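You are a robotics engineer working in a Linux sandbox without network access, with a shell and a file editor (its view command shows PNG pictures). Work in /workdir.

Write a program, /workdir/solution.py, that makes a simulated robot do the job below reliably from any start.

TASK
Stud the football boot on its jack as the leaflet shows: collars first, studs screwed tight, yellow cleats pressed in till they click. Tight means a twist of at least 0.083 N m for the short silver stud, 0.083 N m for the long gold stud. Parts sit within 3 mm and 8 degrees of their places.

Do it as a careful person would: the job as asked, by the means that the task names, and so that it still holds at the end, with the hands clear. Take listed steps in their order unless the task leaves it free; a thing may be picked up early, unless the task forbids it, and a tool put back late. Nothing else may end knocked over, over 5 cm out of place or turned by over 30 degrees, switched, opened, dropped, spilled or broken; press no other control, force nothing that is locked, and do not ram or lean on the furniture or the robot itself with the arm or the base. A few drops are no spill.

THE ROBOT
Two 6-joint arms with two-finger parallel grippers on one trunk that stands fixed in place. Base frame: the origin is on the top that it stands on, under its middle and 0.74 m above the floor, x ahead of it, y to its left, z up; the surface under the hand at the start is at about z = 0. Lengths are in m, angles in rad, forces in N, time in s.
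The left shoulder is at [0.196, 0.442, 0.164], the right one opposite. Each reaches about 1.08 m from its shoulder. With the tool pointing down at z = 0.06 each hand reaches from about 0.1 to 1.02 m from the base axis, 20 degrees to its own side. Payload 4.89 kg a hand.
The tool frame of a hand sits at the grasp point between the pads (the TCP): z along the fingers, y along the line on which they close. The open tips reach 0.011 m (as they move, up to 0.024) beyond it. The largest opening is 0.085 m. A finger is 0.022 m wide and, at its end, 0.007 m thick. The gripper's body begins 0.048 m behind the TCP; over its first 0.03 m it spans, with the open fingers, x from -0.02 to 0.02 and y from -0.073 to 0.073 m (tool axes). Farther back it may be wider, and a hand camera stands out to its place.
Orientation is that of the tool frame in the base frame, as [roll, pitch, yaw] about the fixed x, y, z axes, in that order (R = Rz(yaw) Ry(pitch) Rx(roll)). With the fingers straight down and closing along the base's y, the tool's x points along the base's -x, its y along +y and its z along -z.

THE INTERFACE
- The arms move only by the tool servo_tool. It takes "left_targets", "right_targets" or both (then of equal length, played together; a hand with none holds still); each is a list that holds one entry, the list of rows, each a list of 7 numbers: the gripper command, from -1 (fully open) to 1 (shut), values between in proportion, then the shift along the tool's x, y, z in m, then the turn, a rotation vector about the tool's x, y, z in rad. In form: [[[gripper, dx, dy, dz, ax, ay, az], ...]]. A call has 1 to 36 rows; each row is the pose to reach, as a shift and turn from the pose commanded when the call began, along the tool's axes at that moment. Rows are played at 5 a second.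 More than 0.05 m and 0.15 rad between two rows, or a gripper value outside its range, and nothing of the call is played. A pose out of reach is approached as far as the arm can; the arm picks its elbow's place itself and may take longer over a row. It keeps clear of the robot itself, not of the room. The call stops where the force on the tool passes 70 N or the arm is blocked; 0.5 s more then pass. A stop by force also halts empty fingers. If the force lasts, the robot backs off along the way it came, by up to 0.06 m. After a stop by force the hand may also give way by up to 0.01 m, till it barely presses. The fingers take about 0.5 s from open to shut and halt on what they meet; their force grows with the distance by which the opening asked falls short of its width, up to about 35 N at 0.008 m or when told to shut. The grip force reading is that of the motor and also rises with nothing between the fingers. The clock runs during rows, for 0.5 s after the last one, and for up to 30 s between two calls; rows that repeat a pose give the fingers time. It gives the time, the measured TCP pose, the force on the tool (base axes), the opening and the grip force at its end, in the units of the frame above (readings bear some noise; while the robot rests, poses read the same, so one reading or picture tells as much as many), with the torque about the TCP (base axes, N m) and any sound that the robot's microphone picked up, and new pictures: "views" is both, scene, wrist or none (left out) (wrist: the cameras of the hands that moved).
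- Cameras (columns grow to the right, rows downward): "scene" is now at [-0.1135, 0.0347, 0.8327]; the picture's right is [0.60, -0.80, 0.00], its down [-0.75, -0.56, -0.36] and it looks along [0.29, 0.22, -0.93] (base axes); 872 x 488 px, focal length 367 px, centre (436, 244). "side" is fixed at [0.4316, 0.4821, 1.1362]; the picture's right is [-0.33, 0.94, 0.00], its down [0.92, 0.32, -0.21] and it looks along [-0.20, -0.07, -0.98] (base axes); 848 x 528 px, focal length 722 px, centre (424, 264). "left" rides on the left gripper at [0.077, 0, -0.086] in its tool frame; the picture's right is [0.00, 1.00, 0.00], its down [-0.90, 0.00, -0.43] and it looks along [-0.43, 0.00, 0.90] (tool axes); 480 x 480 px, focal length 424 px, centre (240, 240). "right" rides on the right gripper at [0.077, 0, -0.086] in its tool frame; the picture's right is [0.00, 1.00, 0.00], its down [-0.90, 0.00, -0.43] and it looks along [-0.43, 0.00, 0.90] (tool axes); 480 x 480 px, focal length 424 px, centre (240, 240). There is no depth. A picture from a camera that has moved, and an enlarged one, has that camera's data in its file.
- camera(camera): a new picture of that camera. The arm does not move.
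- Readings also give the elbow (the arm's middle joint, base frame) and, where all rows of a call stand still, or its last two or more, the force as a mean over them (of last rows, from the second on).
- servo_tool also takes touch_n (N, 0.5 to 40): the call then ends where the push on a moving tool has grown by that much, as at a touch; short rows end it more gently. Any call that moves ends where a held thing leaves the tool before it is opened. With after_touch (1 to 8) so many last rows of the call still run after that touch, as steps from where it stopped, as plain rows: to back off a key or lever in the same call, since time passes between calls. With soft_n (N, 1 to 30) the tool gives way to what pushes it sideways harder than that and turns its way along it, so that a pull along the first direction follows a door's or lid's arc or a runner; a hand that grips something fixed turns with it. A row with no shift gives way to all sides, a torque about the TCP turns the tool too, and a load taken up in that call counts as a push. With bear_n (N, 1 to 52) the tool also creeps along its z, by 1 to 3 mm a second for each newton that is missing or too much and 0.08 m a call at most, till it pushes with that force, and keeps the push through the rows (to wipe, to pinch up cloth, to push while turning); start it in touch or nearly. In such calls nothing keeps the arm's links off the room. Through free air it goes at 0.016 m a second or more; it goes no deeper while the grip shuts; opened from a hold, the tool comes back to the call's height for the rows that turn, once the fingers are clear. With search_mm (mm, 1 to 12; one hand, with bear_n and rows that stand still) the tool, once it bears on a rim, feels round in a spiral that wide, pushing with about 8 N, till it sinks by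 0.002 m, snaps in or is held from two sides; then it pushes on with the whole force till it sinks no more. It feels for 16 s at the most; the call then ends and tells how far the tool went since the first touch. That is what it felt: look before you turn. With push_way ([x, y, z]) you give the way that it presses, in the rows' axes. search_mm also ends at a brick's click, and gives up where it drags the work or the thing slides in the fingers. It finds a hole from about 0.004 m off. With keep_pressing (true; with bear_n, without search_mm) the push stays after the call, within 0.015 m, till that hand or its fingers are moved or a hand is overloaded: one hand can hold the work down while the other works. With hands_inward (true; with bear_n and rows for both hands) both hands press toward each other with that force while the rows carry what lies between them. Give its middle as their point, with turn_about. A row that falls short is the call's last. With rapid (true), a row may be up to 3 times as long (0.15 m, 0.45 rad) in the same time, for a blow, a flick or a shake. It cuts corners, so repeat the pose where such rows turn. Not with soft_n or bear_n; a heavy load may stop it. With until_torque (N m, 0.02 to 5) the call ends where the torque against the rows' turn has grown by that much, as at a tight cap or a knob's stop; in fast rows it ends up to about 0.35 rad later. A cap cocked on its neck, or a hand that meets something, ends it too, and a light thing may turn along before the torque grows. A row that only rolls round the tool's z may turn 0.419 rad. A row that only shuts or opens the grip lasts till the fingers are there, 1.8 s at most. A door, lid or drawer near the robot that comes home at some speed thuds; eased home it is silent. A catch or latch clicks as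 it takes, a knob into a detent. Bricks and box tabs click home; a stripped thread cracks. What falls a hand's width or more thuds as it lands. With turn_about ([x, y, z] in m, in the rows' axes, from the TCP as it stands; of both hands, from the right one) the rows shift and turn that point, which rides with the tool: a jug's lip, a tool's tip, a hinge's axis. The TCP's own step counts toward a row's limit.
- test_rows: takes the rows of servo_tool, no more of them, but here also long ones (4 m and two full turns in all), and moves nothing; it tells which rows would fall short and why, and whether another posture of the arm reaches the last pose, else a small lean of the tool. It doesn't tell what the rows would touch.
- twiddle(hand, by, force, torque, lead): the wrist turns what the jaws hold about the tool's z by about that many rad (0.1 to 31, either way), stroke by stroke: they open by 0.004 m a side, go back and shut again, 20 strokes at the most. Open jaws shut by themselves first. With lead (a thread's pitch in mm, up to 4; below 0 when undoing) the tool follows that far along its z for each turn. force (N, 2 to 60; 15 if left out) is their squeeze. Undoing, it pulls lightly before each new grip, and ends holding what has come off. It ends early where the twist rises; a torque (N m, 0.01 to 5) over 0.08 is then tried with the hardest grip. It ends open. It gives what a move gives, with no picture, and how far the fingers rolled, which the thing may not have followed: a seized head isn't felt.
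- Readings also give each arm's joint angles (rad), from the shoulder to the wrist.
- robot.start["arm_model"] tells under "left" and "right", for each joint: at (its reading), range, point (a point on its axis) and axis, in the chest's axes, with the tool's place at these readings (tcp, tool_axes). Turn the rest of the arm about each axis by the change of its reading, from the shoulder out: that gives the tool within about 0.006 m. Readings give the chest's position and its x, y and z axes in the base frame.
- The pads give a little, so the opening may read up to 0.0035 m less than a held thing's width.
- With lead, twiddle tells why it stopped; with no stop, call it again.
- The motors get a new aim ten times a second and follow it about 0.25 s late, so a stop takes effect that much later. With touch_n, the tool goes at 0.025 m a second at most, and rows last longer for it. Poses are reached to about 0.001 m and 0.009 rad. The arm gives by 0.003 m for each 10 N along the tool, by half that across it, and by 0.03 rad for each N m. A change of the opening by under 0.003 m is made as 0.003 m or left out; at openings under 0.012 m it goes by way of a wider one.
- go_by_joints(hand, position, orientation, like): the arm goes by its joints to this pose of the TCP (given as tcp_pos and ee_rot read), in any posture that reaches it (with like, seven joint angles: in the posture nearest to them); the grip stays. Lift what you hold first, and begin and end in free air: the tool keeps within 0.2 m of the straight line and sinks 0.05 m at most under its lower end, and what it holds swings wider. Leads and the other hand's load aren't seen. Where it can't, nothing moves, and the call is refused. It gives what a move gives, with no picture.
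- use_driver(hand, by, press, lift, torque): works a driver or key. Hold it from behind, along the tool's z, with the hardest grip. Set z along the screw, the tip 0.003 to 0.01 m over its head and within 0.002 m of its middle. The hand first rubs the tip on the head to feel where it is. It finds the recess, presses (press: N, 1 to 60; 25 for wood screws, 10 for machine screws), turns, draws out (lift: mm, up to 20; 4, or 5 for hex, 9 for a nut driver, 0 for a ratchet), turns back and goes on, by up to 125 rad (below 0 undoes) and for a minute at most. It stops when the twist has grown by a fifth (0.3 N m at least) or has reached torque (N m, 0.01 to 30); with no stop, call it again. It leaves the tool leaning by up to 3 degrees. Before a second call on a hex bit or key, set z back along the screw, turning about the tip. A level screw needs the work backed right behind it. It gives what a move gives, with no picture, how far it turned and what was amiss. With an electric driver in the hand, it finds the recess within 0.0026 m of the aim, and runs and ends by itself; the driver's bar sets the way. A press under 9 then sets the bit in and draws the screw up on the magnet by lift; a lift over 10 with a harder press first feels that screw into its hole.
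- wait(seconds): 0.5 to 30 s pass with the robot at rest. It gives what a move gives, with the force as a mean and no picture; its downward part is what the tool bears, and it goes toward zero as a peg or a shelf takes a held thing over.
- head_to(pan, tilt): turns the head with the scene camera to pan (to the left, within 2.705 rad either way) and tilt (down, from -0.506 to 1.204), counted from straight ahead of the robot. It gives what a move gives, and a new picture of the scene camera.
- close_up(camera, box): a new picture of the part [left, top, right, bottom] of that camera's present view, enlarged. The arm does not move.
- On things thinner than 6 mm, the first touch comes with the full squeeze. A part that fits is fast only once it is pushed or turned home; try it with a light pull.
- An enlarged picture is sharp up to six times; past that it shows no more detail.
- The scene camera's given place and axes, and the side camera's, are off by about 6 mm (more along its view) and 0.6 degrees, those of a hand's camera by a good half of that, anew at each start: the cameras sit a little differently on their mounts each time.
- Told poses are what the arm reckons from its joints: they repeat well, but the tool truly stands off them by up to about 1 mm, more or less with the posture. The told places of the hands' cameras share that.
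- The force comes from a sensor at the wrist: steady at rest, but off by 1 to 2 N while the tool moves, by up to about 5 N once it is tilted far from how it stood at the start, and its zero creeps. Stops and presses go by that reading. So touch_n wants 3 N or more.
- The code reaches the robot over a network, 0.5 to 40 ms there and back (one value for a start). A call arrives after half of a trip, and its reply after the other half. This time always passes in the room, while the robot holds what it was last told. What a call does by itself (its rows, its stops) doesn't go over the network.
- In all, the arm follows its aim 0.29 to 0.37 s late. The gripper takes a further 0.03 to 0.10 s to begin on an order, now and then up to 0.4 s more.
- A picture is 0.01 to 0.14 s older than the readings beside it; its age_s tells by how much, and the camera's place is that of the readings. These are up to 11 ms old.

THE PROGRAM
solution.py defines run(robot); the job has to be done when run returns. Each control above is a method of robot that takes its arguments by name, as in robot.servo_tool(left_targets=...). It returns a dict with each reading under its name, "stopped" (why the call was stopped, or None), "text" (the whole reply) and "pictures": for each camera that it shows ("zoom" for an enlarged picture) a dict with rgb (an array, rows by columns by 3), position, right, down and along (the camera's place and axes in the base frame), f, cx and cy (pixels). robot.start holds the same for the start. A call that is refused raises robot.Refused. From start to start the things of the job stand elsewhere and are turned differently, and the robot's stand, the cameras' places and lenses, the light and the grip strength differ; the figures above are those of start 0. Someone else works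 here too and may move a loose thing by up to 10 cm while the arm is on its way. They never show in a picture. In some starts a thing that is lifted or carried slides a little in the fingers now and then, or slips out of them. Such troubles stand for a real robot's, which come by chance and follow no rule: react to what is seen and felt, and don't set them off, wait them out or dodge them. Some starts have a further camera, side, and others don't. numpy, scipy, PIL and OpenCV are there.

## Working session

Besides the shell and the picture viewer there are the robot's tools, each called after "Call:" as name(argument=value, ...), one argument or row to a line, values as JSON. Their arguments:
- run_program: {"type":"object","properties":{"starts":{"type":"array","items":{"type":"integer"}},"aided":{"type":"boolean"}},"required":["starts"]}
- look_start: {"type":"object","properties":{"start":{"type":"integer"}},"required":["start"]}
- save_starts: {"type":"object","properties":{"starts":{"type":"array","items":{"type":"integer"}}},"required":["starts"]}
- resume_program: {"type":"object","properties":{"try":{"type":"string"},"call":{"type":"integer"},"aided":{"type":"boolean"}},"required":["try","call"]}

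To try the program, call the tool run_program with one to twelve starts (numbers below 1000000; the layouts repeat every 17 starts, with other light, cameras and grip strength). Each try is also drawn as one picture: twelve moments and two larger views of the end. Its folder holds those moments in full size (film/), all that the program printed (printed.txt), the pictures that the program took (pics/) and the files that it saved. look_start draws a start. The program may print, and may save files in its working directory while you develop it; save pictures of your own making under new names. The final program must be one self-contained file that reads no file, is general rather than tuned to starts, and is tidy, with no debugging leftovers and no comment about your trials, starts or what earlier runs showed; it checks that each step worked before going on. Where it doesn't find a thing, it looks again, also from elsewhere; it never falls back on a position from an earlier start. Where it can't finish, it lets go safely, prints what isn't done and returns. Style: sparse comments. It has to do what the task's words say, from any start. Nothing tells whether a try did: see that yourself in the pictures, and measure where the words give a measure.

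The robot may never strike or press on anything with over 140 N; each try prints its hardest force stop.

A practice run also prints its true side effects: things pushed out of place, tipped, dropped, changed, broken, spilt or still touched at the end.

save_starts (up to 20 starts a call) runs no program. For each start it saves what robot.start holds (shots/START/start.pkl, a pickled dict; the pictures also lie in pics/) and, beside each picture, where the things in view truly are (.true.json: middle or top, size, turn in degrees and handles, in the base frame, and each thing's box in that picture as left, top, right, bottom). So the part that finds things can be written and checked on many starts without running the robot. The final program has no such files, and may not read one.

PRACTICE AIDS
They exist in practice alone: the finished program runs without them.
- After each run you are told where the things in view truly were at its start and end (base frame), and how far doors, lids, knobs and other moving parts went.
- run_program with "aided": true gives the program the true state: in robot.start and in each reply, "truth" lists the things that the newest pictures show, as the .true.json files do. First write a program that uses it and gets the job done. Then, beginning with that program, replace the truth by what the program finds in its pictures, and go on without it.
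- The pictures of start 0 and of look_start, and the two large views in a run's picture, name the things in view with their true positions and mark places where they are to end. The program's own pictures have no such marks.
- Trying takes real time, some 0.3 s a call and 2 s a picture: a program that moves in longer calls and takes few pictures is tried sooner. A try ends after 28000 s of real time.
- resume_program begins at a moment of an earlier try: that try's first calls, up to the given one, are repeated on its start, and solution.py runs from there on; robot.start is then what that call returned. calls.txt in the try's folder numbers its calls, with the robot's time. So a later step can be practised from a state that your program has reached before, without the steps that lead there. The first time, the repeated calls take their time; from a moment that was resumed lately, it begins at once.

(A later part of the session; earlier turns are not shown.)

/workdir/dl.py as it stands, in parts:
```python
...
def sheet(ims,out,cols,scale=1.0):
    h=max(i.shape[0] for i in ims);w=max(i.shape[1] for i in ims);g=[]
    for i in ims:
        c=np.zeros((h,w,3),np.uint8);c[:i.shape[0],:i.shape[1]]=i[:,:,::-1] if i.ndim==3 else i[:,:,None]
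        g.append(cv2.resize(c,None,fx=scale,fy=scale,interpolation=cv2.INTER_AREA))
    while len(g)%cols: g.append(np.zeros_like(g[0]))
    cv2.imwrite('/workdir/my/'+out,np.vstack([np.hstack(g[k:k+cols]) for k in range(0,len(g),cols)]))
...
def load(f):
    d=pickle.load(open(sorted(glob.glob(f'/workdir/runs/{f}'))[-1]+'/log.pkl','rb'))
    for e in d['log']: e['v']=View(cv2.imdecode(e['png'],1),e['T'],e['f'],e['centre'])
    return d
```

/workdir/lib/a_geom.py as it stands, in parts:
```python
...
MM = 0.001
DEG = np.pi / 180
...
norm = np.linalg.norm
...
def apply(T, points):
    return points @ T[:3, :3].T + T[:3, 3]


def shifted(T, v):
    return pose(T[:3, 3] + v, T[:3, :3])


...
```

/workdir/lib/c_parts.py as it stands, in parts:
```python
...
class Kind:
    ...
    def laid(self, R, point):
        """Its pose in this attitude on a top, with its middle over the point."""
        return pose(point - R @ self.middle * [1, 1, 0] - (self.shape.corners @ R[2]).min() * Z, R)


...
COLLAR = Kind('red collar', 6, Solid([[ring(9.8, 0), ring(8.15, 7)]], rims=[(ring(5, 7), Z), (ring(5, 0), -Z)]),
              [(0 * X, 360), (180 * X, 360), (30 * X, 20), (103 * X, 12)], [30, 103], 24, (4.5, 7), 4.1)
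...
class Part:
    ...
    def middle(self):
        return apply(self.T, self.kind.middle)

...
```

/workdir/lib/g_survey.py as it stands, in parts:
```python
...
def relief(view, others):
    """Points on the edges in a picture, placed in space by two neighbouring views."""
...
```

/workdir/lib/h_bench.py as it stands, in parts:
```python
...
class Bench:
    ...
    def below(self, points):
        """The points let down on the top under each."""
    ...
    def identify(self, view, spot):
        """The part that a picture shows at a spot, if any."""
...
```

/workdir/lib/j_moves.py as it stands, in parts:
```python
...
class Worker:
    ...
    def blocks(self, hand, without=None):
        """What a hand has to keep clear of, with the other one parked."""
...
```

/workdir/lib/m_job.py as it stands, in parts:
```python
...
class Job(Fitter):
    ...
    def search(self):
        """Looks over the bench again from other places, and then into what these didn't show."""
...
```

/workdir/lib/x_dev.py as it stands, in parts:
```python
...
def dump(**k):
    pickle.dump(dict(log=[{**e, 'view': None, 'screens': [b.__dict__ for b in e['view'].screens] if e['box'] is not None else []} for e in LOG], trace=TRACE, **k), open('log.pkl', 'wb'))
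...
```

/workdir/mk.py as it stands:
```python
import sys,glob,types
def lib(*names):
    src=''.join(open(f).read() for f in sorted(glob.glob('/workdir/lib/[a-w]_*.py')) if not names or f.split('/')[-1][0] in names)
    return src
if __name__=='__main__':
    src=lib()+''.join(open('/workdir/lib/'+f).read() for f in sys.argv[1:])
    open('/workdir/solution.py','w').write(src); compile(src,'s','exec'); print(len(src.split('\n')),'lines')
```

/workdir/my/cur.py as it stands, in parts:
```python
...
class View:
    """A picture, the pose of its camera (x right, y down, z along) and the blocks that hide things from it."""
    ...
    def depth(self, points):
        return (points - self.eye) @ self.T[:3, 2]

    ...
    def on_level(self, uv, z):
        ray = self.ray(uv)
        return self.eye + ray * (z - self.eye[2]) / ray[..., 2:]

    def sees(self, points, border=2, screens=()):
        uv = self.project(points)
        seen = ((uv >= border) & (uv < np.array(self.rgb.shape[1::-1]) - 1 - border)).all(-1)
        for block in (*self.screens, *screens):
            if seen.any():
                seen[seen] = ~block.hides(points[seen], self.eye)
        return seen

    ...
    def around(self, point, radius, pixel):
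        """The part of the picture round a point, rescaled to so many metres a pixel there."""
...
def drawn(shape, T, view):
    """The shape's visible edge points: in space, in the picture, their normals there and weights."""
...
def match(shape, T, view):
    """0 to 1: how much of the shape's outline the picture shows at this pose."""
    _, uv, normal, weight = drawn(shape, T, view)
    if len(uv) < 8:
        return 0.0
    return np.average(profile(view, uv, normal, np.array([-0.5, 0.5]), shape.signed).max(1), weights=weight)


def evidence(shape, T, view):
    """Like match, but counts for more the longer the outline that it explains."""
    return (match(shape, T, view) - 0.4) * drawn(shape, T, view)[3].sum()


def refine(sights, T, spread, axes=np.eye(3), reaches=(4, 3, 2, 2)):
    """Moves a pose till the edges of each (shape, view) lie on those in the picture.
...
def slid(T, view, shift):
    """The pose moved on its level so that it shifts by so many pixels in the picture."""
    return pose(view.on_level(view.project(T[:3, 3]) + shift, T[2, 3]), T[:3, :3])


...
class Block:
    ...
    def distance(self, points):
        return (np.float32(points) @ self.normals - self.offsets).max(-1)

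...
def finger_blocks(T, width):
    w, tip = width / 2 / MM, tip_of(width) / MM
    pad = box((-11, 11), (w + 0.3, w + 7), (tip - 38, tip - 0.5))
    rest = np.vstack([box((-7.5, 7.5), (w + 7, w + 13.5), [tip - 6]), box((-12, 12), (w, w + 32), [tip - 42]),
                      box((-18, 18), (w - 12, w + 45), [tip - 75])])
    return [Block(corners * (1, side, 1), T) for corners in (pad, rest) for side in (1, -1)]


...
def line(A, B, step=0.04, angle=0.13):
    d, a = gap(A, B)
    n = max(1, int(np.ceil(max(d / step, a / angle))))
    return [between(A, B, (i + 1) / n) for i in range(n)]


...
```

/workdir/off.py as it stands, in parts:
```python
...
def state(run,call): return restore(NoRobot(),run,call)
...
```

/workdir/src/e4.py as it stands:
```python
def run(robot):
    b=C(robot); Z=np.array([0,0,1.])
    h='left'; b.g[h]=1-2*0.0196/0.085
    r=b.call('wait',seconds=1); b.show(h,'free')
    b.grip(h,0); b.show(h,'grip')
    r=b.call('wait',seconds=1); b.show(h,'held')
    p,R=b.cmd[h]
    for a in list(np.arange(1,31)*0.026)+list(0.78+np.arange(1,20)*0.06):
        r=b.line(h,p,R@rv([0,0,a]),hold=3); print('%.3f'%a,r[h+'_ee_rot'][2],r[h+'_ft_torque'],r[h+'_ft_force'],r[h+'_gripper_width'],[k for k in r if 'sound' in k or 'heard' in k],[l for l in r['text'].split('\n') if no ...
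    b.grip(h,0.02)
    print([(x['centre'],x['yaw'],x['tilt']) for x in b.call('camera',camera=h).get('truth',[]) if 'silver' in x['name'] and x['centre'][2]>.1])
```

```bash
cd /workdir; for s in 17 18 19 21 22; do echo == $s; grep -B2 TROUBLE runs/023_start$s/notes.txt | grep -v STATE| cut -c1-150; grep -E "screwed|pressed" runs/023_start$s/notes.txt | cut -c1-100; done
```

```text
== 17
543   set [-0.3,-0.5,4.6] 7.94
601 resync 5.94
601 TROUBLE the arm was held up
--
780   set [-0.2,0.3,4.3] 8.26
838 resync 4.94
838 TROUBLE the arm was held up
520 screwed [126.7] 37.81 -255.00 75.00
649 screwed [116.7] 37.82 -155.00 175.00
758 screwed [110.] 37.76 -120.00 210.00
882 screwed [116.7] 37.72 -300.00 30.00
996 screwed [110.] 37.77 -230.00 95.00
1104 screwed [113.3] 37.72 -230.00 95.00
1135 pressed True [0.4,-0.1,-0.4] [-4.5,1.6,18.4]
1164 pressed True [0.9,0.6,-0.5] [-5.2,1.9,22.7]
== 18
402 recheck red col [93.,30.,66.,36.,90.] [1.1,-1.8,-0.] 8.94
406 pick left cost 3.75 tilt -11.90 w 19.60 0.00 [-0.6,-0.7,0.8]
406 TROUBLE the fingers shut on nothing
--
411 recheck red col [90.,27.,77.,40.,100.] [-4.5,0.5,-0.] 2.31
415 pick left cost 3.65 tilt 6.55 w 19.60 0.00 [0.3,-0.3,0.2]
415 TROUBLE the fingers shut on nothing
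--
419 recheck red col [92.,26.,67.,37.,100.] [0.3,-6.1,-0.] 2.94
423 pick left cost 3.92 tilt 19.25 w 19.60 0.00 [-0.7,-0.4,1.4]
423 TROUBLE the fingers shut on nothing
--
427 recheck red col [91.,27.,73.,40.,100.] [0.7,-5.,-0.] 1.90
431 pick left cost 4.19 tilt 7.94 w 19.60 0.00 [-0.6,-1.,0.8]
431 TROUBLE the fingers shut on nothing
--
437 recheck red col [91.,28.,76.,41.,100.] [-2.1,-2.4,-0.] 4.14
441 pick left cost 4.60 tilt -7.88 w 19.60 0.00 [-0.1,0.,0.4]
441 TROUBLE the fingers shut on nothing
--
445 recheck red col [92.,25.,64.,32.,100.] [2.9,1.6,-0.] 2.00
449 pick left cost 4.44 tilt 26.89 w 19.60 0.00 [-0.4,-1.2,1.4]
449 TROUBLE the fingers shut on nothing
--
450 --- red collar [379.5,527.9,16.4] direct 0
453 recheck red col [61.,9.,66.,35.,100.] [4.8,-3.2,-0.] 5.37
453 TROUBLE a red collar is not where it should be
--
459 recheck red col [92.,30.,72.,38.,100.] [-0.7,-1.8,-0.] 4.35
463 pick left cost 4.12 tilt 7.45 w 19.60 0.00 [-0.7,-1.1,-0.1]
463 TROUBLE the fingers shut on nothing
--
467 recheck red col [92.,29.,72.,38.,100.] [-1.9,0.7,-0.] 3.55
471 pick left cost 4.33 tilt -0.93 w 19.60 0.00 [-0.1,-0.5,0.3]
471 TROUBLE the fingers shut on nothing
--
479 recheck red col [93.,28.,48.,34.,95.] [-0.1,2.8,-0.] 4.16
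483 pick left cost 4.20 tilt -12.41 w 19.60 0.00 [-0.4,-1.,0.7]
483 TROUBLE the fingers shut on nothing
--
487 recheck red col [93.,28.,58.,30.,100.] [0.8,-3.,-0.] 4.10
491 pick left cost 4.33 tilt 13.63 w 19.60 0.00 [-1.1,-0.2,1.1]
491 TROUBLE the fingers shut on nothing
--
495 recheck red col [93.,30.,51.,31.,95.] [1.,2.1,-0.] 4.93
499 pick left cost 4.32 tilt -2.39 w 19.60 0.00 [-0.7,-1.2,3.5]
499 TROUBLE the fingers shut on nothing
--
504 recheck red col [92.,28.,65.,34.,100.] [-1.2,-3.6,-0.] 2.01
508 pick left cost 4.21 tilt 14.52 w 19.60 0.00 [-0.2,-0.7,0.4]
508 TROUBLE the fingers shut on nothing
--
509 --- red collar [383.4,523.,16.4] direct 0
512 recheck red col [48.,3.,6.,29.,100.] [4.5,-0.,0.] 4.59
512 TROUBLE a red collar is not where it should be
642 screwed [120.] 37.74 -90.00 240.00
748 screwed [116.7] 37.73 -200.00 130.00
866 screwed [96.7,110.] 37.78 -205.00 120.00
974 screwed [110.] 37.72 -185.00 145.00
1160 screwed [96.7,103.3,130.] 37.75 -240.00 90.00
1300 screwed [106.7,100.,120.] 37.81 -240.00 85.00
1331 pressed True [-0.2,-0.2,-0.6] [-6.3,2.3,22.]
1361 pressed True [-0.2,-0.3,-0.6] [-6.,2.3,22.3]
== 19
718   set [0.3,0.1,4.3] 7.84
776 resync 4.47
776 TROUBLE the arm was held up
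557 screwed [123.3] 37.71 -135.00 195.00
695 screwed [86.7,106.7,100.] 37.74 -215.00 115.00
852 screwed [90.,96.7,103.3] 37.75 -305.00 25.00
963 screwed [116.7] 37.70 -130.00 200.00
1070 screwed [120.] 37.71 -225.00 100.00
1209 screwed [106.7,103.3,110.] 37.71 -245.00 85.00
1239 pressed True [0.4,-0.7,-0.3] [-3.4,-0.8,15.9]
1268 pressed True [0.7,-0.1,-0.6] [-4.6,1.7,22.9]
== 21
133 recheck short s [72.,31.,-1.,5.,100.] [-0.1,0.2,-0.] 0.08
137 pick right cost 3.15 tilt -5.00 w 15.00 0.00 [0.7,-1.4,0.]
137 TROUBLE the fingers shut on nothing
--
138 --- short silver stud [307.8,-42.3,6.5] relay 0
142 recheck short s [15.,2.,0.,6.,100.] [2.4,4.7,0.] 7.52
142 TROUBLE a short silver stud is not where it should be
--
198 recheck long go [85.,35.,15.,58.,100.] [0.1,0.7,-0.] 0.16
202 pick left cost 2.62 tilt 0.00 w 15.00 14.80 [-0.1,0.2,0.5]
204 TROUBLE stopped in row 4 (left hand): the held thing left the tool; the commanded pose is now the 
--
267 hold 0.82 [-0.1,0.,-0.1] [0.,-0.6,-0.7] 14.80
267 seat 0.94 [0.1,0.,-0.]
268 TROUBLE stopped in row 4 (right hand): the held thing left the tool; the commanded pose is now the
--
1095   set [0.7,0.2,5.3] 7.49
1157 resync 3.59
1157 TROUBLE the arm was held up
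597 screwed [140.] 37.73 -220.00 105.00
719 screwed [100.,133.3] 37.83 -110.00 220.00
828 screwed [110.] 37.81 -195.00 135.00
941 screwed [116.7] 37.76 -265.00 65.00
1071 screwed [123.3] 38.42 -100.00 230.00
1205 screwed [140.] 38.42 -235.00 95.00
1238 pressed True [0.5,0.7,-0.5] [-6.4,-3.8,24.5]
1270 pressed True [-0.2,0.5,-0.8] [-3.7,-4.9,24.1]
== 22
258 --- short silver stud [443.1,186.9,6.5] relay 0
260 recheck short s [14.,3.,3.,12.,100.] [-4.1,-4.2,0.] 9.80
260 TROUBLE a short silver stud is not where it should be
--
1027 === fit long gold stud False
1030 resync 4.03
1030 TROUBLE the arm was held up
567 screwed [113.3] 37.73 -155.00 175.00
704 screwed [103.3,106.7,106.7] 37.83 -110.00 220.00
814 screwed [110.] 37.72 -190.00 135.00
918 screwed [113.3] 37.70 -190.00 135.00
1024 screwed [120.] 37.76 -255.00 75.00
1188 screwed [106.7,113.3] 37.75 -135.00 25.00
1219 pressed True [0.6,-0.2,-0.8] [-7.,0.1,24.6]
1248 pressed True [0.4,-0.1,-0.4] [-4.9,-0.2,16.5]
```

```bash
cd /workdir; grep -E "TROUBLE|---|found|fixtures" runs/023_start20/notes.txt | cut -c1-130
```

```text
61 fixtures 0.85 0.84 0.85
79 found short s [188.1,-170.9,6.5] lean 90.00 False
81 found yellow  [249.3,-135.5,4.3] lean 90.00 False
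83 found long go [272.6,-44.1,6.5] lean 90.00 False
85 found short s [230.4,14.7,6.5] lean 90.00 False
87 found red col [284.7,189.9,19.5] lean 0.29 False
89 found red col [327.9,186.3,11.5] lean 0.23 False
90 found red col [326.3,234.3,11.5] lean 0.89 False
92 found red col [341.5,276.9,15.8] lean 32.87 False
93 found red col [284.5,289.9,19.5] lean 0.69 False
94 found red col [283.7,241.1,19.5] lean 0.22 False
96 found yellow  [435.7,-45.,4.3] lean 90.00 False
100 found short s [102.3,-193.2,6.5] lean 90.00 False
102 found short s [533.9,-277.5,6.5] lean 90.00 False
142 --- short silver stud [102.3,-193.2,6.5] direct 0
159 --- short silver stud [533.9,-277.5,6.5] direct 0
175 --- short silver stud [188.1,-170.9,6.5] relay 0
191 found short s [365.5,-262.1,22.5] lean 90.00 False
191 --- short silver stud [365.5,-262.1,22.5] direct 0
208 --- yellow cleat [249.3,-135.5,4.3] relay 0
227 found yellow  [279.7,-218.9,20.3] lean 90.00 False
227 --- yellow cleat [279.7,-218.9,20.3] direct 0
244 --- long gold stud [272.6,-44.1,6.5] relay 0
262 found long go [495.,-305.3,6.5] lean 90.00 False
262 --- long gold stud [495.,-305.3,6.5] direct 0
279 --- short silver stud [230.4,14.7,6.5] relay 0
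295 found short s [364.1,-308.2,22.5] lean 90.00 False
295 --- short silver stud [364.1,-308.2,22.5] direct 0
304 TROUBLE stopped in row 20 (right hand): the held thing left the tool; the commanded pose is now th
317 --- yellow cleat [435.7,-45.,4.3] relay 0
332 found yellow  [365.6,-175.9,20.3] lean 90.00 False
332 --- yellow cleat [365.6,-175.9,20.3] direct 0
349 --- red collar [284.7,189.9,19.5] direct 0
379 --- red collar [283.7,241.1,19.5] direct 0
396 --- red collar [284.5,289.9,19.5] direct 0
427 --- red collar [341.5,276.9,15.8] direct 0
444 --- red collar [326.3,234.3,11.5] direct 0
499 --- red collar [327.9,186.3,11.5] direct 0
633 TROUBLE a short silver stud was not found
738 TROUBLE a short silver stud was not found
850 TROUBLE a short silver stud was not found
967 TROUBLE a short silver stud was not found
1082 TROUBLE a short silver stud was not found
```

```bash
cd /workdir; cat an2.py zs.py off.py; python3 an2.py 023_start17 588 604; python3 an2.py 023_start22 1026 1034
```

```text
from tr import *
import sys
d=load(sys.argv[1]); a,b=int(sys.argv[2]),int(sys.argv[3])
for t in d['trace']:
    if a<=t['n']<=b:
        r=t['reply']; h=t.get('hand')
        if h:
            T=t['poses'][-1]
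            print(t['n'],h,len(t['poses']),'to',(T[:3,3]/MM).round(),'z',T[:3,2].round(2),'at',(np.array(r[h+'_tcp_pos'])/MM).round(),'q',np.array(r[h+'_joint angles']).round(2),'F',np.array(r[h+'_ft_force']).round(),'w',r[h+'_gripper_width'],str(t['result'])[:40], '|', ' | '.join(l for l in r['text'].split('\n') if not l.startswith(('left','right_','right j','time','chest','head','stops','hardest')))[:200])
        else: print(t['n'],t['name'],t['args'] if t['name']!='servo_tool' else '')
from dl import *
import sys
def shots(run,calls,out='a.png',cols=4,scale=.7):
    d=load(run); ims=[]
    for c in calls:
        e=min(d['log'],key=lambda e:abs(e['call']-c)); im=e['v'].rgb.copy(); cv2.putText(im,str(e['call']),(5,25),0,.8,(255,255,0),2); ims.append(im)
    return ims
if __name__=='__main__':
    ims=[]
    for a in sys.argv[1:]:
        r,c=a.split(':'); ims+=shots(r,map(int,c.split(',')))
    sheet(ims,'a.png',min(len(ims),5),.62 if len(ims)>4 else .8)
import sys,pickle,time,mk
open('/workdir/my/cur.py','w').write(mk.lib()+open('/workdir/lib/x_dev.py').read())
sys.path.insert(0,'/workdir/my')
import cur
from cur import *
cur.note=lambda *a:None
class NoRobot:
    start={}; Refused=KeyError
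cur.INSERT=cur.BORE
def state(run,call): return restore(NoRobot(),run,call)
def names(job,hand):
    b=job.bench; N={id(TABLE):'table'}
    for n,L in (('trunk',TRUNK),('fix',b.fixtures),('other',b.others),('parked',PARKED[job.other(hand).name])):
        for i,x in enumerate(L): N[id(x)]=f'{n}{i}'
    return N
def why(job,hand,T,opening,part=None):
    N=names(job,hand); tool=gripper_balls(opening); q=joints(hand.name,[T])
    if joint_room(q)[0]<0: return 'joint '+str(q[0].round(1))
    B=arm_balls(hand.name,q,tool)[0]; out=[]
    for k in job.blocks(hand,part):
        d=k.distance(B[:,:3])-B[:,3]
        if d.min()<.0035: out.append('%s:b%d:%.0f'%(N.get(id(k),'part'),d.argmin(),d.min()/MM))
    own=arm_room(hand.name,[T],tool,[])[0][0]
    return ' '.join(out)+(' own%.0f'%(own/MM) if own<.004 else '')
588 left 15 to [381. 174. 152.] z [-0.  0. -1.] at [381. 174. 151.] q [ 0.32 -0.14  0.    2.22  2.08  1.57 -0.28] F [ 1. -0.  1.] w 0.0128 False | 
589 servo_tool 
590 left 3 to [381. 174. 152.] z [-0.  0. -1.] at [381. 174. 152.] q [ 0.31 -0.14  0.    2.22  2.07  1.57 -2.9 ] F [ 0. -1.  1.] w 0.0196 False | 
591 left 15 to [381. 174. 152.] z [-0.  0. -1.] at [381. 174. 152.] q [ 0.31 -0.14  0.    2.22  2.08  1.57 -0.28] F [ 0. -1.  1.] w 0.0196 False | 
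592 servo_tool 
593 left 2 to [381. 174. 152.] z [-0.  0. -1.] at [381. 174. 152.] q [ 0.31 -0.14  0.    2.22  2.08  1.57  2.34] F [ 0. -0.  1.] w 0.0196 False | 
594 left 5 to [381. 174. 152.] z [-0.  0. -1.] at [381. 174. 152.] q [ 0.31 -0.14  0.    2.22  2.08  1.57  2.33] F [2. 1. 1.] w 0.0128 False | 
595 left 15 to [381. 174. 152.] z [-0.  0. -1.] at [381. 174. 152.] q [ 0.31 -0.14  0.    2.22  2.08  1.57 -0.28] F [ 1. -1.  1.] w 0.0128 True | 
596 servo_tool 
597 left 3 to [381. 174. 152.] z [-0.  0. -1.] at [381. 174. 152.] q [ 0.32 -0.14  0.    2.22  2.08  1.57 -1.87] F [ 0. -1.  1.] w 0.0196 False | 
598 left 12 to [381. 174. 152.] z [-0.  0. -1.] at [381. 174. 151.] q [ 0.32 -0.14  0.    2.22  2.08  1.57  0.8 ] F [ 0. -1.  1.] w 0.0196 False | 
599 servo_tool 
600 left 2 to [381. 174. 152.] z [-0.  0. -1.] at [381. 174. 152.] q [ 0.32 -0.14  0.    2.22  2.08  1.57  2.33] F [ 1. -0.  1.] w 0.0196 False | 
601 left 2 to [381. 174. 152.] z [-0.  0. -1.] at [381. 174. 152.] q [ 0.32 -0.14  0.    2.22  2.08  1.57  2.33] F [ 0. -0.  1.] w 0.0196 False | 
602 left 4 to [381. 174. 197.] z [-0.  0. -1.] at [381. 174. 197.] q [ 0.32 -0.2   0.    2.14  1.94  1.57  2.33] F [ 0. -1.  1.] w 0.0196 False | 
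603 left 3 to [381. 174. 197.] z [-0.  0. -1.] at [381. 174. 197.] q [ 0.32 -0.2   0.    2.14  1.94  1.57  2.33] F [ 0. -1.  0.] w 0.0196 False | 
604 left 12 to [381. 174. 196.] z [-0. -0. -1.] at [381. 174. 196.] q [ 0.32 -0.2   0.    2.14  1.95  1.57  0.85] F [ 1. -0.  1.] w 0.0196 False | 
1026 left 4 to [338. 384. 197.] z [ 0.  0. -1.] at [338. 384. 197.] q [-0.37 -0.59  0.    2.36  1.77  1.57  1.54] F [ 0.  0. -1.] w 0.0191 False | 
1027 left 2 to [338. 384. 197.] z [ 0.  0. -1.] at [338. 384. 197.] q [-0.37 -0.59  0.    2.36  1.77  1.57  1.54] F [-0.  0. -1.] w 0.0191 False | 
1028 left 3 to [338. 384. 197.] z [ 0.  0. -1.] at [338. 384. 197.] q [-0.37 -0.59  0.    2.36  1.77  1.57  1.54] F [-0.  0. -1.] w 0.0191 False | 
1029 left 17 to [285.   9.  87.] z [-0. -0. -1.] at [291.   8.  88.] q [0.77 0.13 0.   2.15 2.28 1.57 1.83] F [-0. -0. -0.] w 0.0191 False | 
1030 left 2 to [285.   9.  87.] z [-0. -0. -1.] at [292.   8.  88.] q [0.77 0.13 0.   2.15 2.28 1.57 1.83] F [-0. -0.  0.] w 0.0191 False | 
1031 left 9 to [285.   9.  87.] z [-0.  0. -1.] at [284.   9.  87.] q [0.78 0.12 0.   2.16 2.29 1.57 0.78] F [ 0.  0. -0.] w 0.0191 False | 
1032 close_up {'camera': 'left', 'box': [169.0, 166.0, 318.0, 315.0]}
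1033 left 2 to [285.  10.  87.] z [-0. -0. -1.] at [284.   9.  87.] q [0.78 0.12 0.   2.16 2.29 1.57 0.78] F [ 0. -0. -1.] w 0.0191 False | 
1034 left 3 to [285.  10.  60.] z [-0. -0. -1.] at [284.  10.  60.] q [0.78 0.18 0.   2.19 2.37 1.57 0.78] F [-0. -0.  0.] w 0.0191 False | 
```

```bash
cd /workdir; sed -n '/^398 /,/^53. ---/p' runs/023_start18/notes.txt | grep -E "\-\-\-|found|put|hold" | cut -c1-130;  grep -E "found red" runs/023_start18/notes.txt; python3 zs.py 023_start18:402,411,419,427,437,445,453,459
```

```text
87 found red col [335.4,441.,19.5] lean 0.46 False
89 found red col [395.1,440.8,19.5] lean 0.18 False
90 found red col [395.,490.9,19.5] lean 0.86 False
91 found red col [343.4,476.3,11.5] lean 2.44 False
92 found red col [377.3,536.1,15.8] lean 33.50 False
94 found red col [334.9,541.1,19.5] lean 0.47 False
455 found red col [385.6,522.8,16.3] lean 13.55 False
514 found red col [392.5,522.4,11.5] lean 0.23 Falsegrep: warning: stray \ before -
grep: warning: stray \ before -
```

View /workdir/my/a.png

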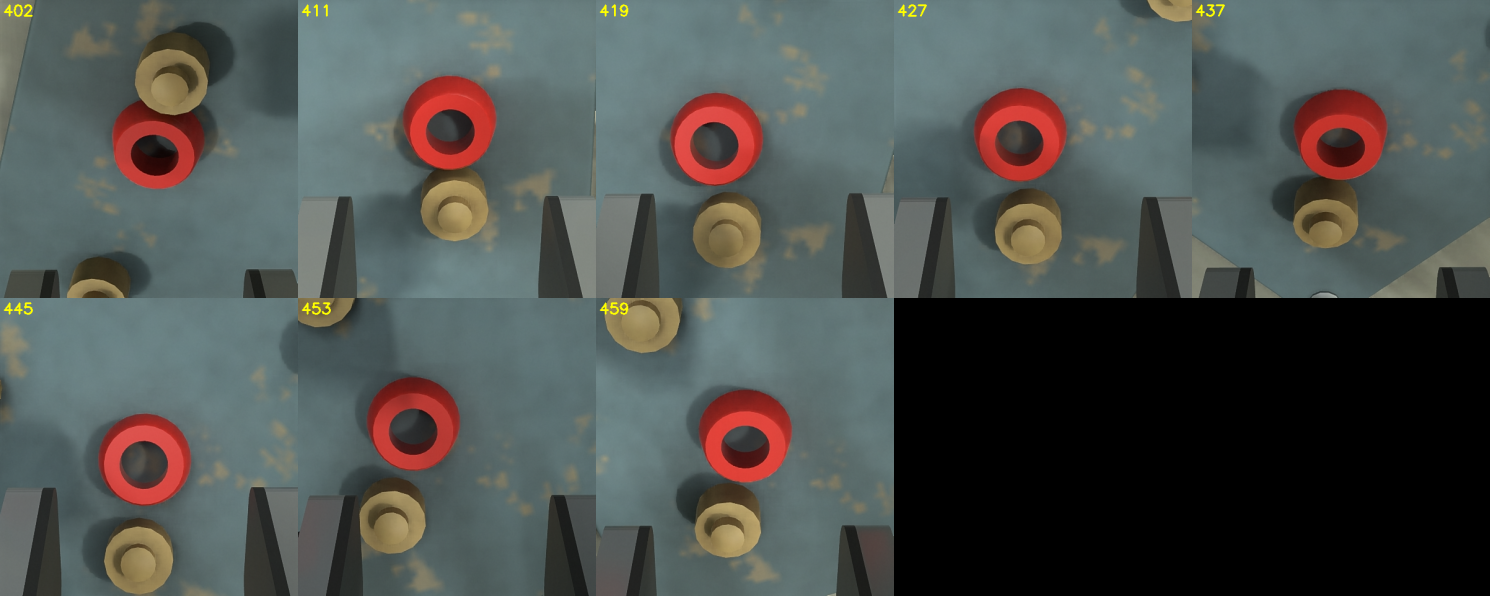

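```bash
cd /workdir; cat dl.py tr.py | head -60; cat > an3.py <<'E'
from tr import *
import sys
for run in sys.argv[1:]:
    d=load(run); tr=d['trace']
    for i,t in enumerate(tr):
        r=t['reply']
        if r.get('stopped') and 'torque' in r['stopped']:
            h='left' if 'left hand' in r['stopped'] else 'right'
            print(t['n'], r['stopped'][:20], [ (round(x['reply'][h+'_joint angles'][6],3), x['reply'][h+'_ft_torque'][2]) for x in tr[i:i+2]], np.round(np.subtract(tr[i+1]['reply'][h+'_tcp_pos'], r[h+'_tcp_pos'])*1000,1))
E
python3 an3.py 023_start17 023_start19 023_start22; python3 zs.py 023_start18:92 023_start20:304,306,308,310,312
```

```text
import pickle,cv2,numpy as np,glob
np.set_printoptions(precision=4,suppress=True,linewidth=200)
def data(f):
    d=pickle.load(open(f if f.endswith('pkl') else glob.glob(f'/workdir/runs/{f}')[-1]+'/log.pkl','rb'))
    for e in d['log']:
        if 'pic' in e and e['pic']['rgb'].ndim<3: e['pic']['rgb']=cv2.imdecode(e['pic']['rgb'],1)
    return d
def sheet(ims,out,cols,scale=1.0):
    h=max(i.shape[0] for i in ims);w=max(i.shape[1] for i in ims);g=[]
    for i in ims:
        c=np.zeros((h,w,3),np.uint8);c[:i.shape[0],:i.shape[1]]=i[:,:,::-1] if i.ndim==3 else i[:,:,None]
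        g.append(cv2.resize(c,None,fx=scale,fy=scale,interpolation=cv2.INTER_AREA))
    while len(g)%cols: g.append(np.zeros_like(g[0]))
    cv2.imwrite('/workdir/my/'+out,np.vstack([np.hstack(g[k:k+cols]) for k in range(0,len(g),cols)]))
import mk
open('/workdir/my/cur.py','w').write(mk.lib())
import sys; sys.path.insert(0,'/workdir/my')
from cur import *
NOM=pose((0.077,0,-0.086),np.array([[0,1,0],[-np.cos(.4445),0,-np.sin(.4445)],[-np.sin(.4445),0,np.cos(.4445)]]).T)
def view(e,mount=NOM,local=False):
    c=e['pic']; return View(c['rgb'],mount if local else e['tool']@mount,c['f'],(c['cx']-.5,c['cy']-.5))
def draw(v,items,k=1):
    im=cv2.resize(v.rgb,None,fx=k,fy=k,interpolation=cv2.INTER_CUBIC).copy()
    for it in items:
        sh,T=it[:2]
        for p in drawn(sh,T,v)[1]: cv2.circle(im,tuple(np.rint((p+.5)*k-.5).astype(int).tolist()),0 if k<2 else 1,it[2] if len(it)>2 else (0,255,0),-1)
    return im
def load(f):
    d=pickle.load(open(sorted(glob.glob(f'/workdir/runs/{f}'))[-1]+'/log.pkl','rb'))
    for e in d['log']: e['v']=View(cv2.imdecode(e['png'],1),e['T'],e['f'],e['centre'])
    return d
from dl import *
import sys
def brief(t):
    r=t['reply']; return ' | '.join(l for l in r['text'].split('\n') if not l.startswith(('left_','right_','time','chest','head')))[:500]
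if __name__=='__main__':
  for s in (0,9,12,14):
    d=load(f'018_start{s}')
    for t in d['trace']:
        if t.get('result'):
            h=t['hand']; q=np.array(t['reply'][h+'_joint angles']); T=t['poses'][-1]
            print(s,t['n'],h,len(t['poses']),brief(t)); print('   from',t['start'][:3,3],joints(h,[t['start']])[0].round(2),'\n   to',T[:3,3],joints(h,[T])[0].round(2),'\n   at',t['reply'][h+'_tcp_pos'],q.round(2), joints(h,[pose(t['reply'][h+'_tcp_pos'],Rotation.from_euler('xyz',t['reply'][h+'_ee_rot']).as_matrix())])[0].round(2))
483 stopped in row 7 (le [(-2.058, -0.1), (-2.04, -0.01)] [0. 0. 0.]
596 stopped in row 7 (le [(-1.953, -0.1), (-1.866, 0.01)] [ 0.  -0.1  0. ]
618 stopped in row 2 (le [(2.279, -0.13), (2.293, -0.01)] [0. 0. 0.]
725 stopped in row 6 (le [(-1.801, -0.13), (-1.766, -0.01)] [0. 0. 0.]
833 stopped in row 8 (le [(-2.363, -0.13), (-2.29, 0.0)] [-0.1  0.   0. ]
855 stopped in row 2 (le [(2.885, -0.17), (2.897, -0.01)] [-0.1  0.  -0.1]
960 stopped in row 8 (le [(-2.618, -0.09), (-2.615, -0.01)] [0. 0. 0.]
1071 stopped in row 8 (le [(-2.679, -0.12), (-2.669, -0.01)] [0.1 0.  0. ]
524 stopped in row 7 (le [(-2.039, -0.1), (-2.005, 0.02)] [ 0.   0.  -0.1]
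632 stopped in row 8 (le [(-2.414, -0.12), (-2.398, 0.0)] [ 0.  -0.1  0. ]
771 stopped in row 8 (le [(-2.457, -0.11), (-2.386, -0.01)] [ 0.1  0.1 -1.2]
794 stopped in row 2 (le [(2.779, -0.15), (2.81, -0.01)] [ 0.   0.  -0.1]
926 stopped in row 5 (le [(-1.913, -0.08), (-1.892, -0.01)] [ 0.   0.  -0.1]
1038 stopped in row 8 (le [(-2.627, -0.12), (-2.615, 0.0)] [0. 0. 0.]
1147 stopped in row 5 (le [(-1.798, -0.1), (-1.785, -0.01)] [ 0.1 -0.2 -1.1]
534 stopped in row 8 (le [(-2.426, -0.09), (-2.403, 0.0)] [0. 0. 0.]
642 stopped in row 8 (le [(-2.688, -0.1), (-2.683, 0.0)] [ 0.  -0.2 -1.1]
781 stopped in row 7 (le [(-2.007, -0.1), (-1.986, 0.01)] [ 0.1  0.1 -1. ]
889 stopped in row 7 (le [(-2.084, -0.14), (-2.054, 0.0)] [0. 0. 0.]
992 stopped in row 7 (le [(-2.061, -0.14), (-2.051, 0.0)] [0. 0. 0.]
1138 stopped in row 7 (le [(-1.883, -0.07), (-1.88, -0.01)] [0. 0. 0.]
```

View /workdir/my/a.png

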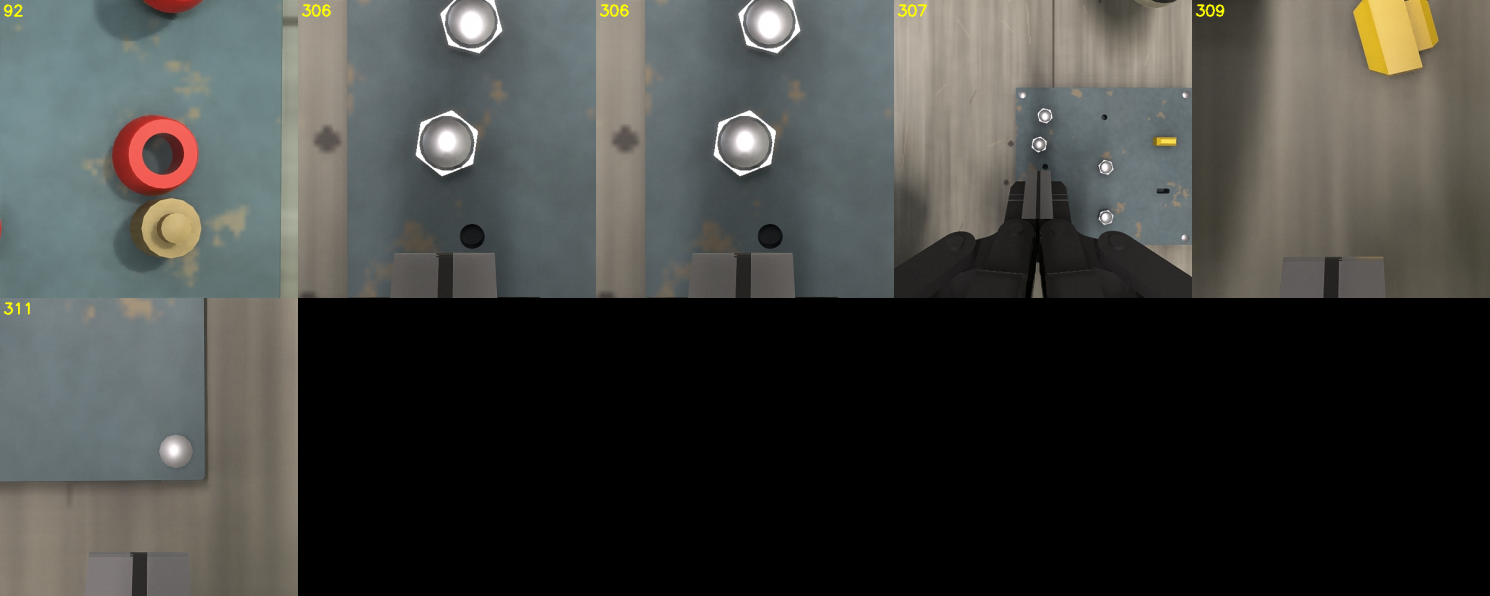

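```bash
cd /workdir; ls runs/023_start18/ | head -8; cat > t1.py <<'E'
from off import *
import dl
d=dl.load('023_start18'); e=[e for e in d['log'] if e['call']==92][0]
import glob
n=sorted(int(f.split('_')[-1][:-4]) for f in glob.glob('runs/023_start18/state_*.pkl')); print(n[:3])
job=state('023_start18',n[1]); b=job.bench
v=View(e['v'].rgb,e['T'],e['f'],e['centre'])
spot=v.on_level((240,240),0.014); print(spot, b.below(spot))
for sp in (spot, spot+8*MM*Z):
  poses=[COLLAR.laid(R,b.below(sp)) for R in COLLAR.rests]
  near=v.around(poses[0][:3,3],0.035,0.3*MM)
  for sc,T,sh in search(COLLAR.shape,poses,near,int(.011/(.3*MM)),50)[:9]:
    F=refine([(COLLAR.shape,near)],slid(T,near,sh),COLLAR.spread,reaches=(3,2,6,4,3,2))
    print(round(sc,1),round(np.arccos(T[2,2])/DEG),'->',round(np.arccos(F[2,2])/DEG),round(match(COLLAR.shape,F,near),2),round(evidence(COLLAR.shape,F,near),1),(apply(F,COLLAR.middle)/MM).round(1))
  F=refine([(COLLAR.shape,near)],slid(poses[0],near,search(COLLAR.shape,poses[:1],near,36)[0][2]),COLLAR.spread,reaches=(3,2,6,4,3,2))
  print('flat',search(COLLAR.shape,poses[:1],near,36)[0][0],round(np.arccos(F[2,2])/DEG),round(match(COLLAR.shape,F,near),2),round(evidence(COLLAR.shape,F,near),1),(apply(F,COLLAR.middle)/MM).round(1))
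n=sorted(int(f.split('_')[-1][:-4]) for f in glob.glob('runs/023_start20/state_*.pkl'))
job=state('023_start20',n[1]); b=job.bench
for k in b.others: print((k.low/MM).round(),(k.high/MM).round(), k.distance(np.array([[.347,-.381,.006]]))/MM)
print([ (np.round(x/MM)) for x in b.blanks if norm(x-[.347,-.381,.006])<.04])
d=dl.load('023_start20'); ims=[]
for e in d['log']:
    v=View(e['v'].rgb,e['T'],e['f'],e['centre']); p=np.array([.347,-.381,.006])
    if v.sees(p[None],20)[0] and v.depth(p)>0 and len(ims)<10 and (e['box'] is not None or e['call']%3==0): 
        im=v.around(p,.05,.3*MM).rgb.copy(); cv2.putText(im,str(e['call']),(5,25),0,.8,(255,255,0),2); ims.append(im)
dl.sheet(ims,'a.png',5,.9)
E
python3 t1.py
```

```text
calls.txt
film
film.png
log.pkl
notes.txt
pics
printed.txt
solution.py
[0, 102, 119]
[0.3763 0.5363 0.014 ] [0.3763 0.5363 0.008 ]
126.3 0 -> 2 0.93 103.6 [377.4 539.4  11.5]
114.5 30 -> 34 0.8 80.4 [377.4 536.1  15.8]
111.6 30 -> 34 0.79 79.0 [378.4 536.3  15.8]
94.7 30 -> 34 0.78 74.3 [377.2 536.2  15.8]
93.4 30 -> 34 0.78 73.8 [378.6 536.4  15.8]
86.4 30 -> 33 0.77 70.3 [378.7 536.6  15.8]
85.1 30 -> 33 0.77 71.9 [377.1 536.3  15.8]
83.8 180 -> 174 0.78 55.1 [377.7 537.7  11.5]
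78.9 30 -> 33 0.76 69.2 [378.8 536.7  15.8]
flat 126.26262936085521 2 0.93 103.6 [377.4 539.4  11.5]
126.3 0 -> 2 0.93 103.6 [377.4 539.4  11.5]
114.5 30 -> 34 0.8 80.4 [377.4 536.1  15.8]
111.6 30 -> 34 0.79 79.0 [378.4 536.3  15.8]
94.7 30 -> 34 0.78 74.3 [377.2 536.2  15.8]
93.4 30 -> 34 0.78 73.8 [378.6 536.4  15.8]
86.4 30 -> 33 0.77 70.3 [378.7 536.6  15.8]
85.1 30 -> 33 0.77 71.9 [377.1 536.3  15.8]
83.8 180 -> 174 0.78 55.1 [377.7 537.7  11.5]
78.9 30 -> 33 0.76 69.2 [378.8 536.7  15.8]
flat 126.26262936085521 2 0.93 103.6 [377.4 539.4  11.5]
[ 486. -767.   -3.] [ 687. -512.  268.] [193.1846]
[ 476. -201.   -3.] [691. 242. 268.] [232.1209]
[  691. -1500.     0.] [ 991. 1500. 1500.] [344.3916]
[ 294. -514.   -5.] [ 398. -363.   45.] [-11.]
[ 307. -604.   -5.] [ 351. -556.   32.] [174.9901]
[ 392. -614.   -5.] [ 451. -547.   70.] [181.3142]
[  130. -1660.     0.] [1000. -660.  280.] [278.7809]
[130. 659.   0.] [1000. 1659.  280.] [1039.5819]
[]
```

View /workdir/my/a.png

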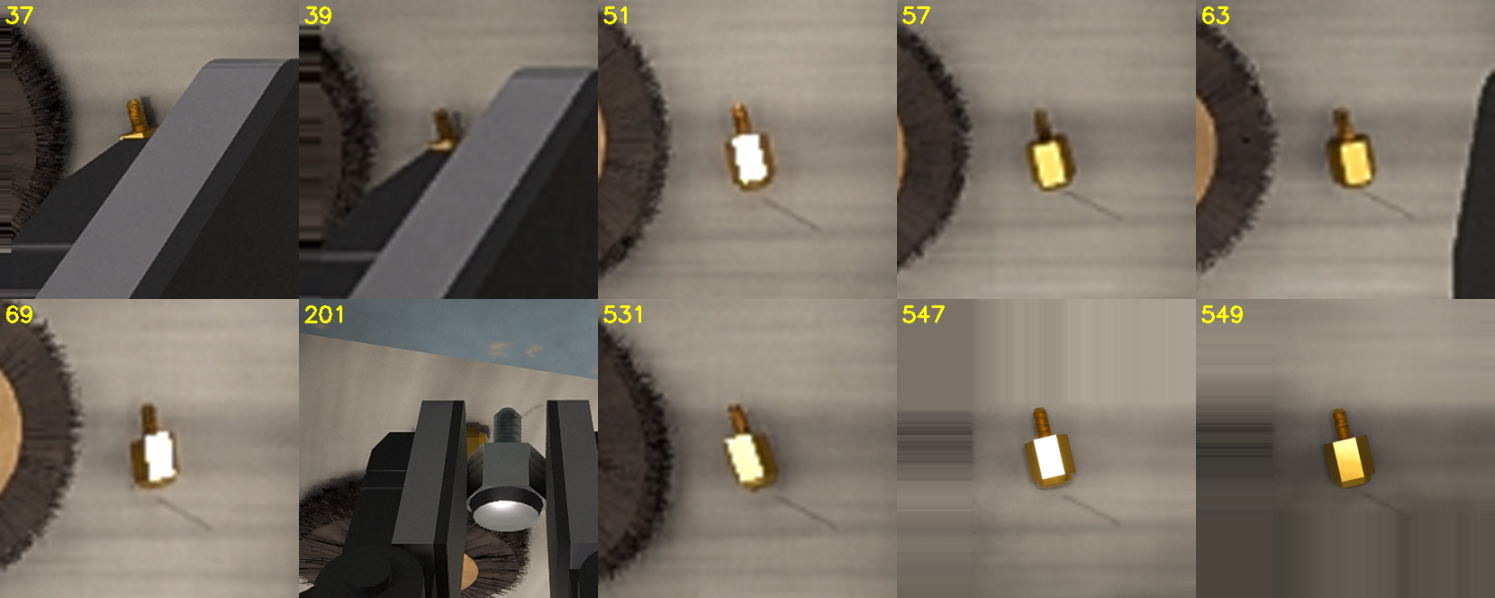

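```bash
cd /workdir; cat > t2.py <<'E'
from off import *
import dl, glob
d=dl.load('023_start18'); e=[e for e in d['log'] if e['call']==92][0]
job=state('023_start18',102); b=job.bench
b.parts=[]
v=View(e['v'].rgb,e['T'],e['f'],e['centre'],b.blocks())
spot=v.on_level((240,240),0.014)
T=COLLAR.laid(np.eye(3),np.array([.3774,.5394,.008])); print(len(drawn(COLLAR.shape,T,v)[0]),len(drawn(COLLAR.shape,shifted(T,.3*MM*Z),v)[0]),len(drawn(COLLAR.shape,T,e['v'])[0]))
p=b.identify(v,spot); print(p.middle(),p.T[2,2])
import matplotlib
E
python3 t2.py 2>&1 | tail -4; cat > t3.py <<'E'
from off import *
import dl, glob
ims=[]
for run,c in (('023_start20',(.345,-.455)),('023_start21',(.395,-.405)),('023_start17',(.345,-.255))):
    d=dl.load(run); W=[e for e in d['log'] if e['box'] is None and e['call']<85]
    job=state(run,sorted(int(f.split('_')[-1][:-4]) for f in glob.glob(f'runs/{run}/state_*.pkl'))[1])
    views=[View(e['v'].rgb,e['T'],e['f'],e['centre'],finger_blocks(e['tool'],.085)) for e in W][:len(W)//3*3]
    clouds=[relief(views[i],views[i+1:i+3]) for i in range(0,len(views),3)]
    pickle.dump(clouds,open(f'my/clouds_{run}.pkl','wb'))
    P=np.vstack(clouds); P=P[(abs(P[:,:2]-c)<.12).all(1)]
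    im=np.zeros((480,480,3),np.uint8); side=np.zeros((480,480,3),np.uint8)
    for p in P[P[:,2].argsort()]:
        col=cv2.applyColorMap(np.uint8([[np.clip(p[2]/.04*255,0,255)]]),cv2.COLORMAP_JET)[0,0][::-1].tolist()
        cv2.circle(im,(int(240-(p[1]-c[1])*2000),int(240-(p[0]-c[0])*2000)),1,col,-1)
        if abs(p[0]-c[0])<.02: cv2.circle(side,(int(240-(p[1]-c[1])*2000),int(400-p[2]*5000)),1,col,-1)
    for z in (0,.012,.02): cv2.line(side,(0,int(400-z*5000)),(480,int(400-z*5000)),(90,90,90))
    ims+=[im,side]
dl.sheet(ims[::2]+ims[1::2],'a.png',3,1)
E
python3 t3.py
```

```text
Traceback (most recent call last):
  File "/workdir/t2.py", line 10, in <module>
    import matplotlib
ModuleNotFoundError: No module named 'matplotlib'
```

View /workdir/my/a.png

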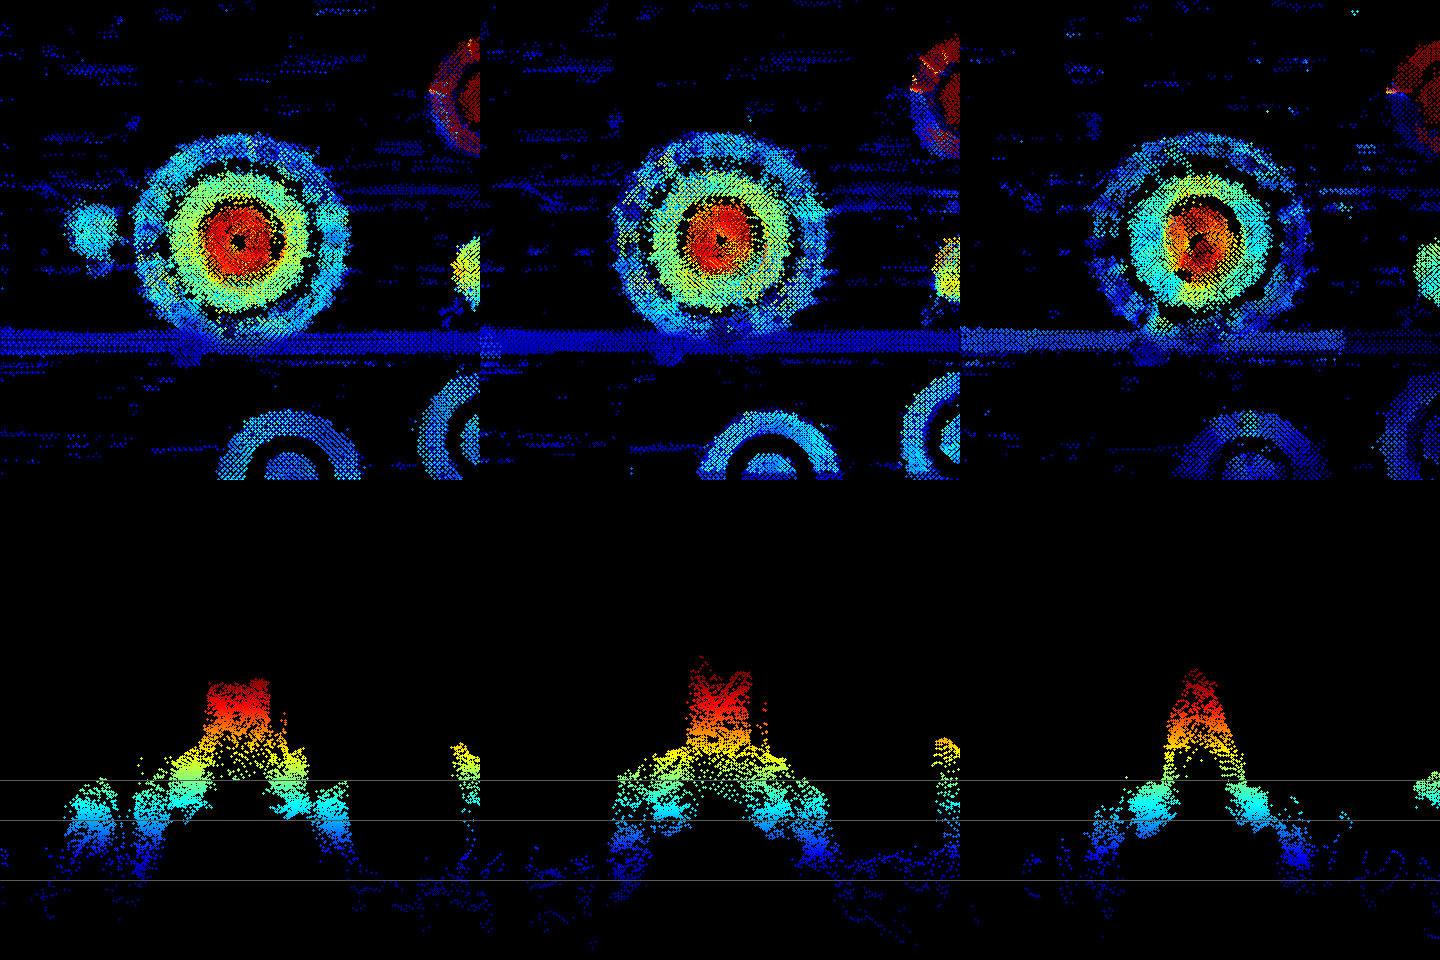

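```bash
cd /workdir; sed -i '/matplotlib/d' t2.py; python3 t2.py; grep -n "screens" lib/[h-m]*.py
```

```text
203 203 208
[0.3773 0.5361 0.0158] 0.8340419379745497
lib/h_bench.py:75:        for grid, screens in ((ground(*BENCH, 1.25 * MM, 0.02), self.others + self.upper),
lib/h_bench.py:78:            signs = mosaic(views, grid, part_signs, screens)
lib/h_bench.py:86:                found += [(s, p, kinds) for s, p in zip(likelihood, points) if screens or p[2] > 0.1]
lib/j_moves.py:59:        view.screens += [*arm_blocks(hand.name, hand.aim), *arm_blocks(other.name, other.aim), *TRUNK]
lib/j_moves.py:101:        screens = [b for b in self.bench.blocks() if b.high[2] > point[2] + 0.02]
lib/j_moves.py:112:                    hidden = np.any([b.hides(rim, camera[:3, 3]) for b in screens], 0).mean()
lib/j_moves.py:125:        view.screens += self.bench.blocks()
lib/k_carry.py:60:        view.screens += self.bench.blocks(part)
lib/k_carry.py:123:        view.screens.append(hand.part.block())
```

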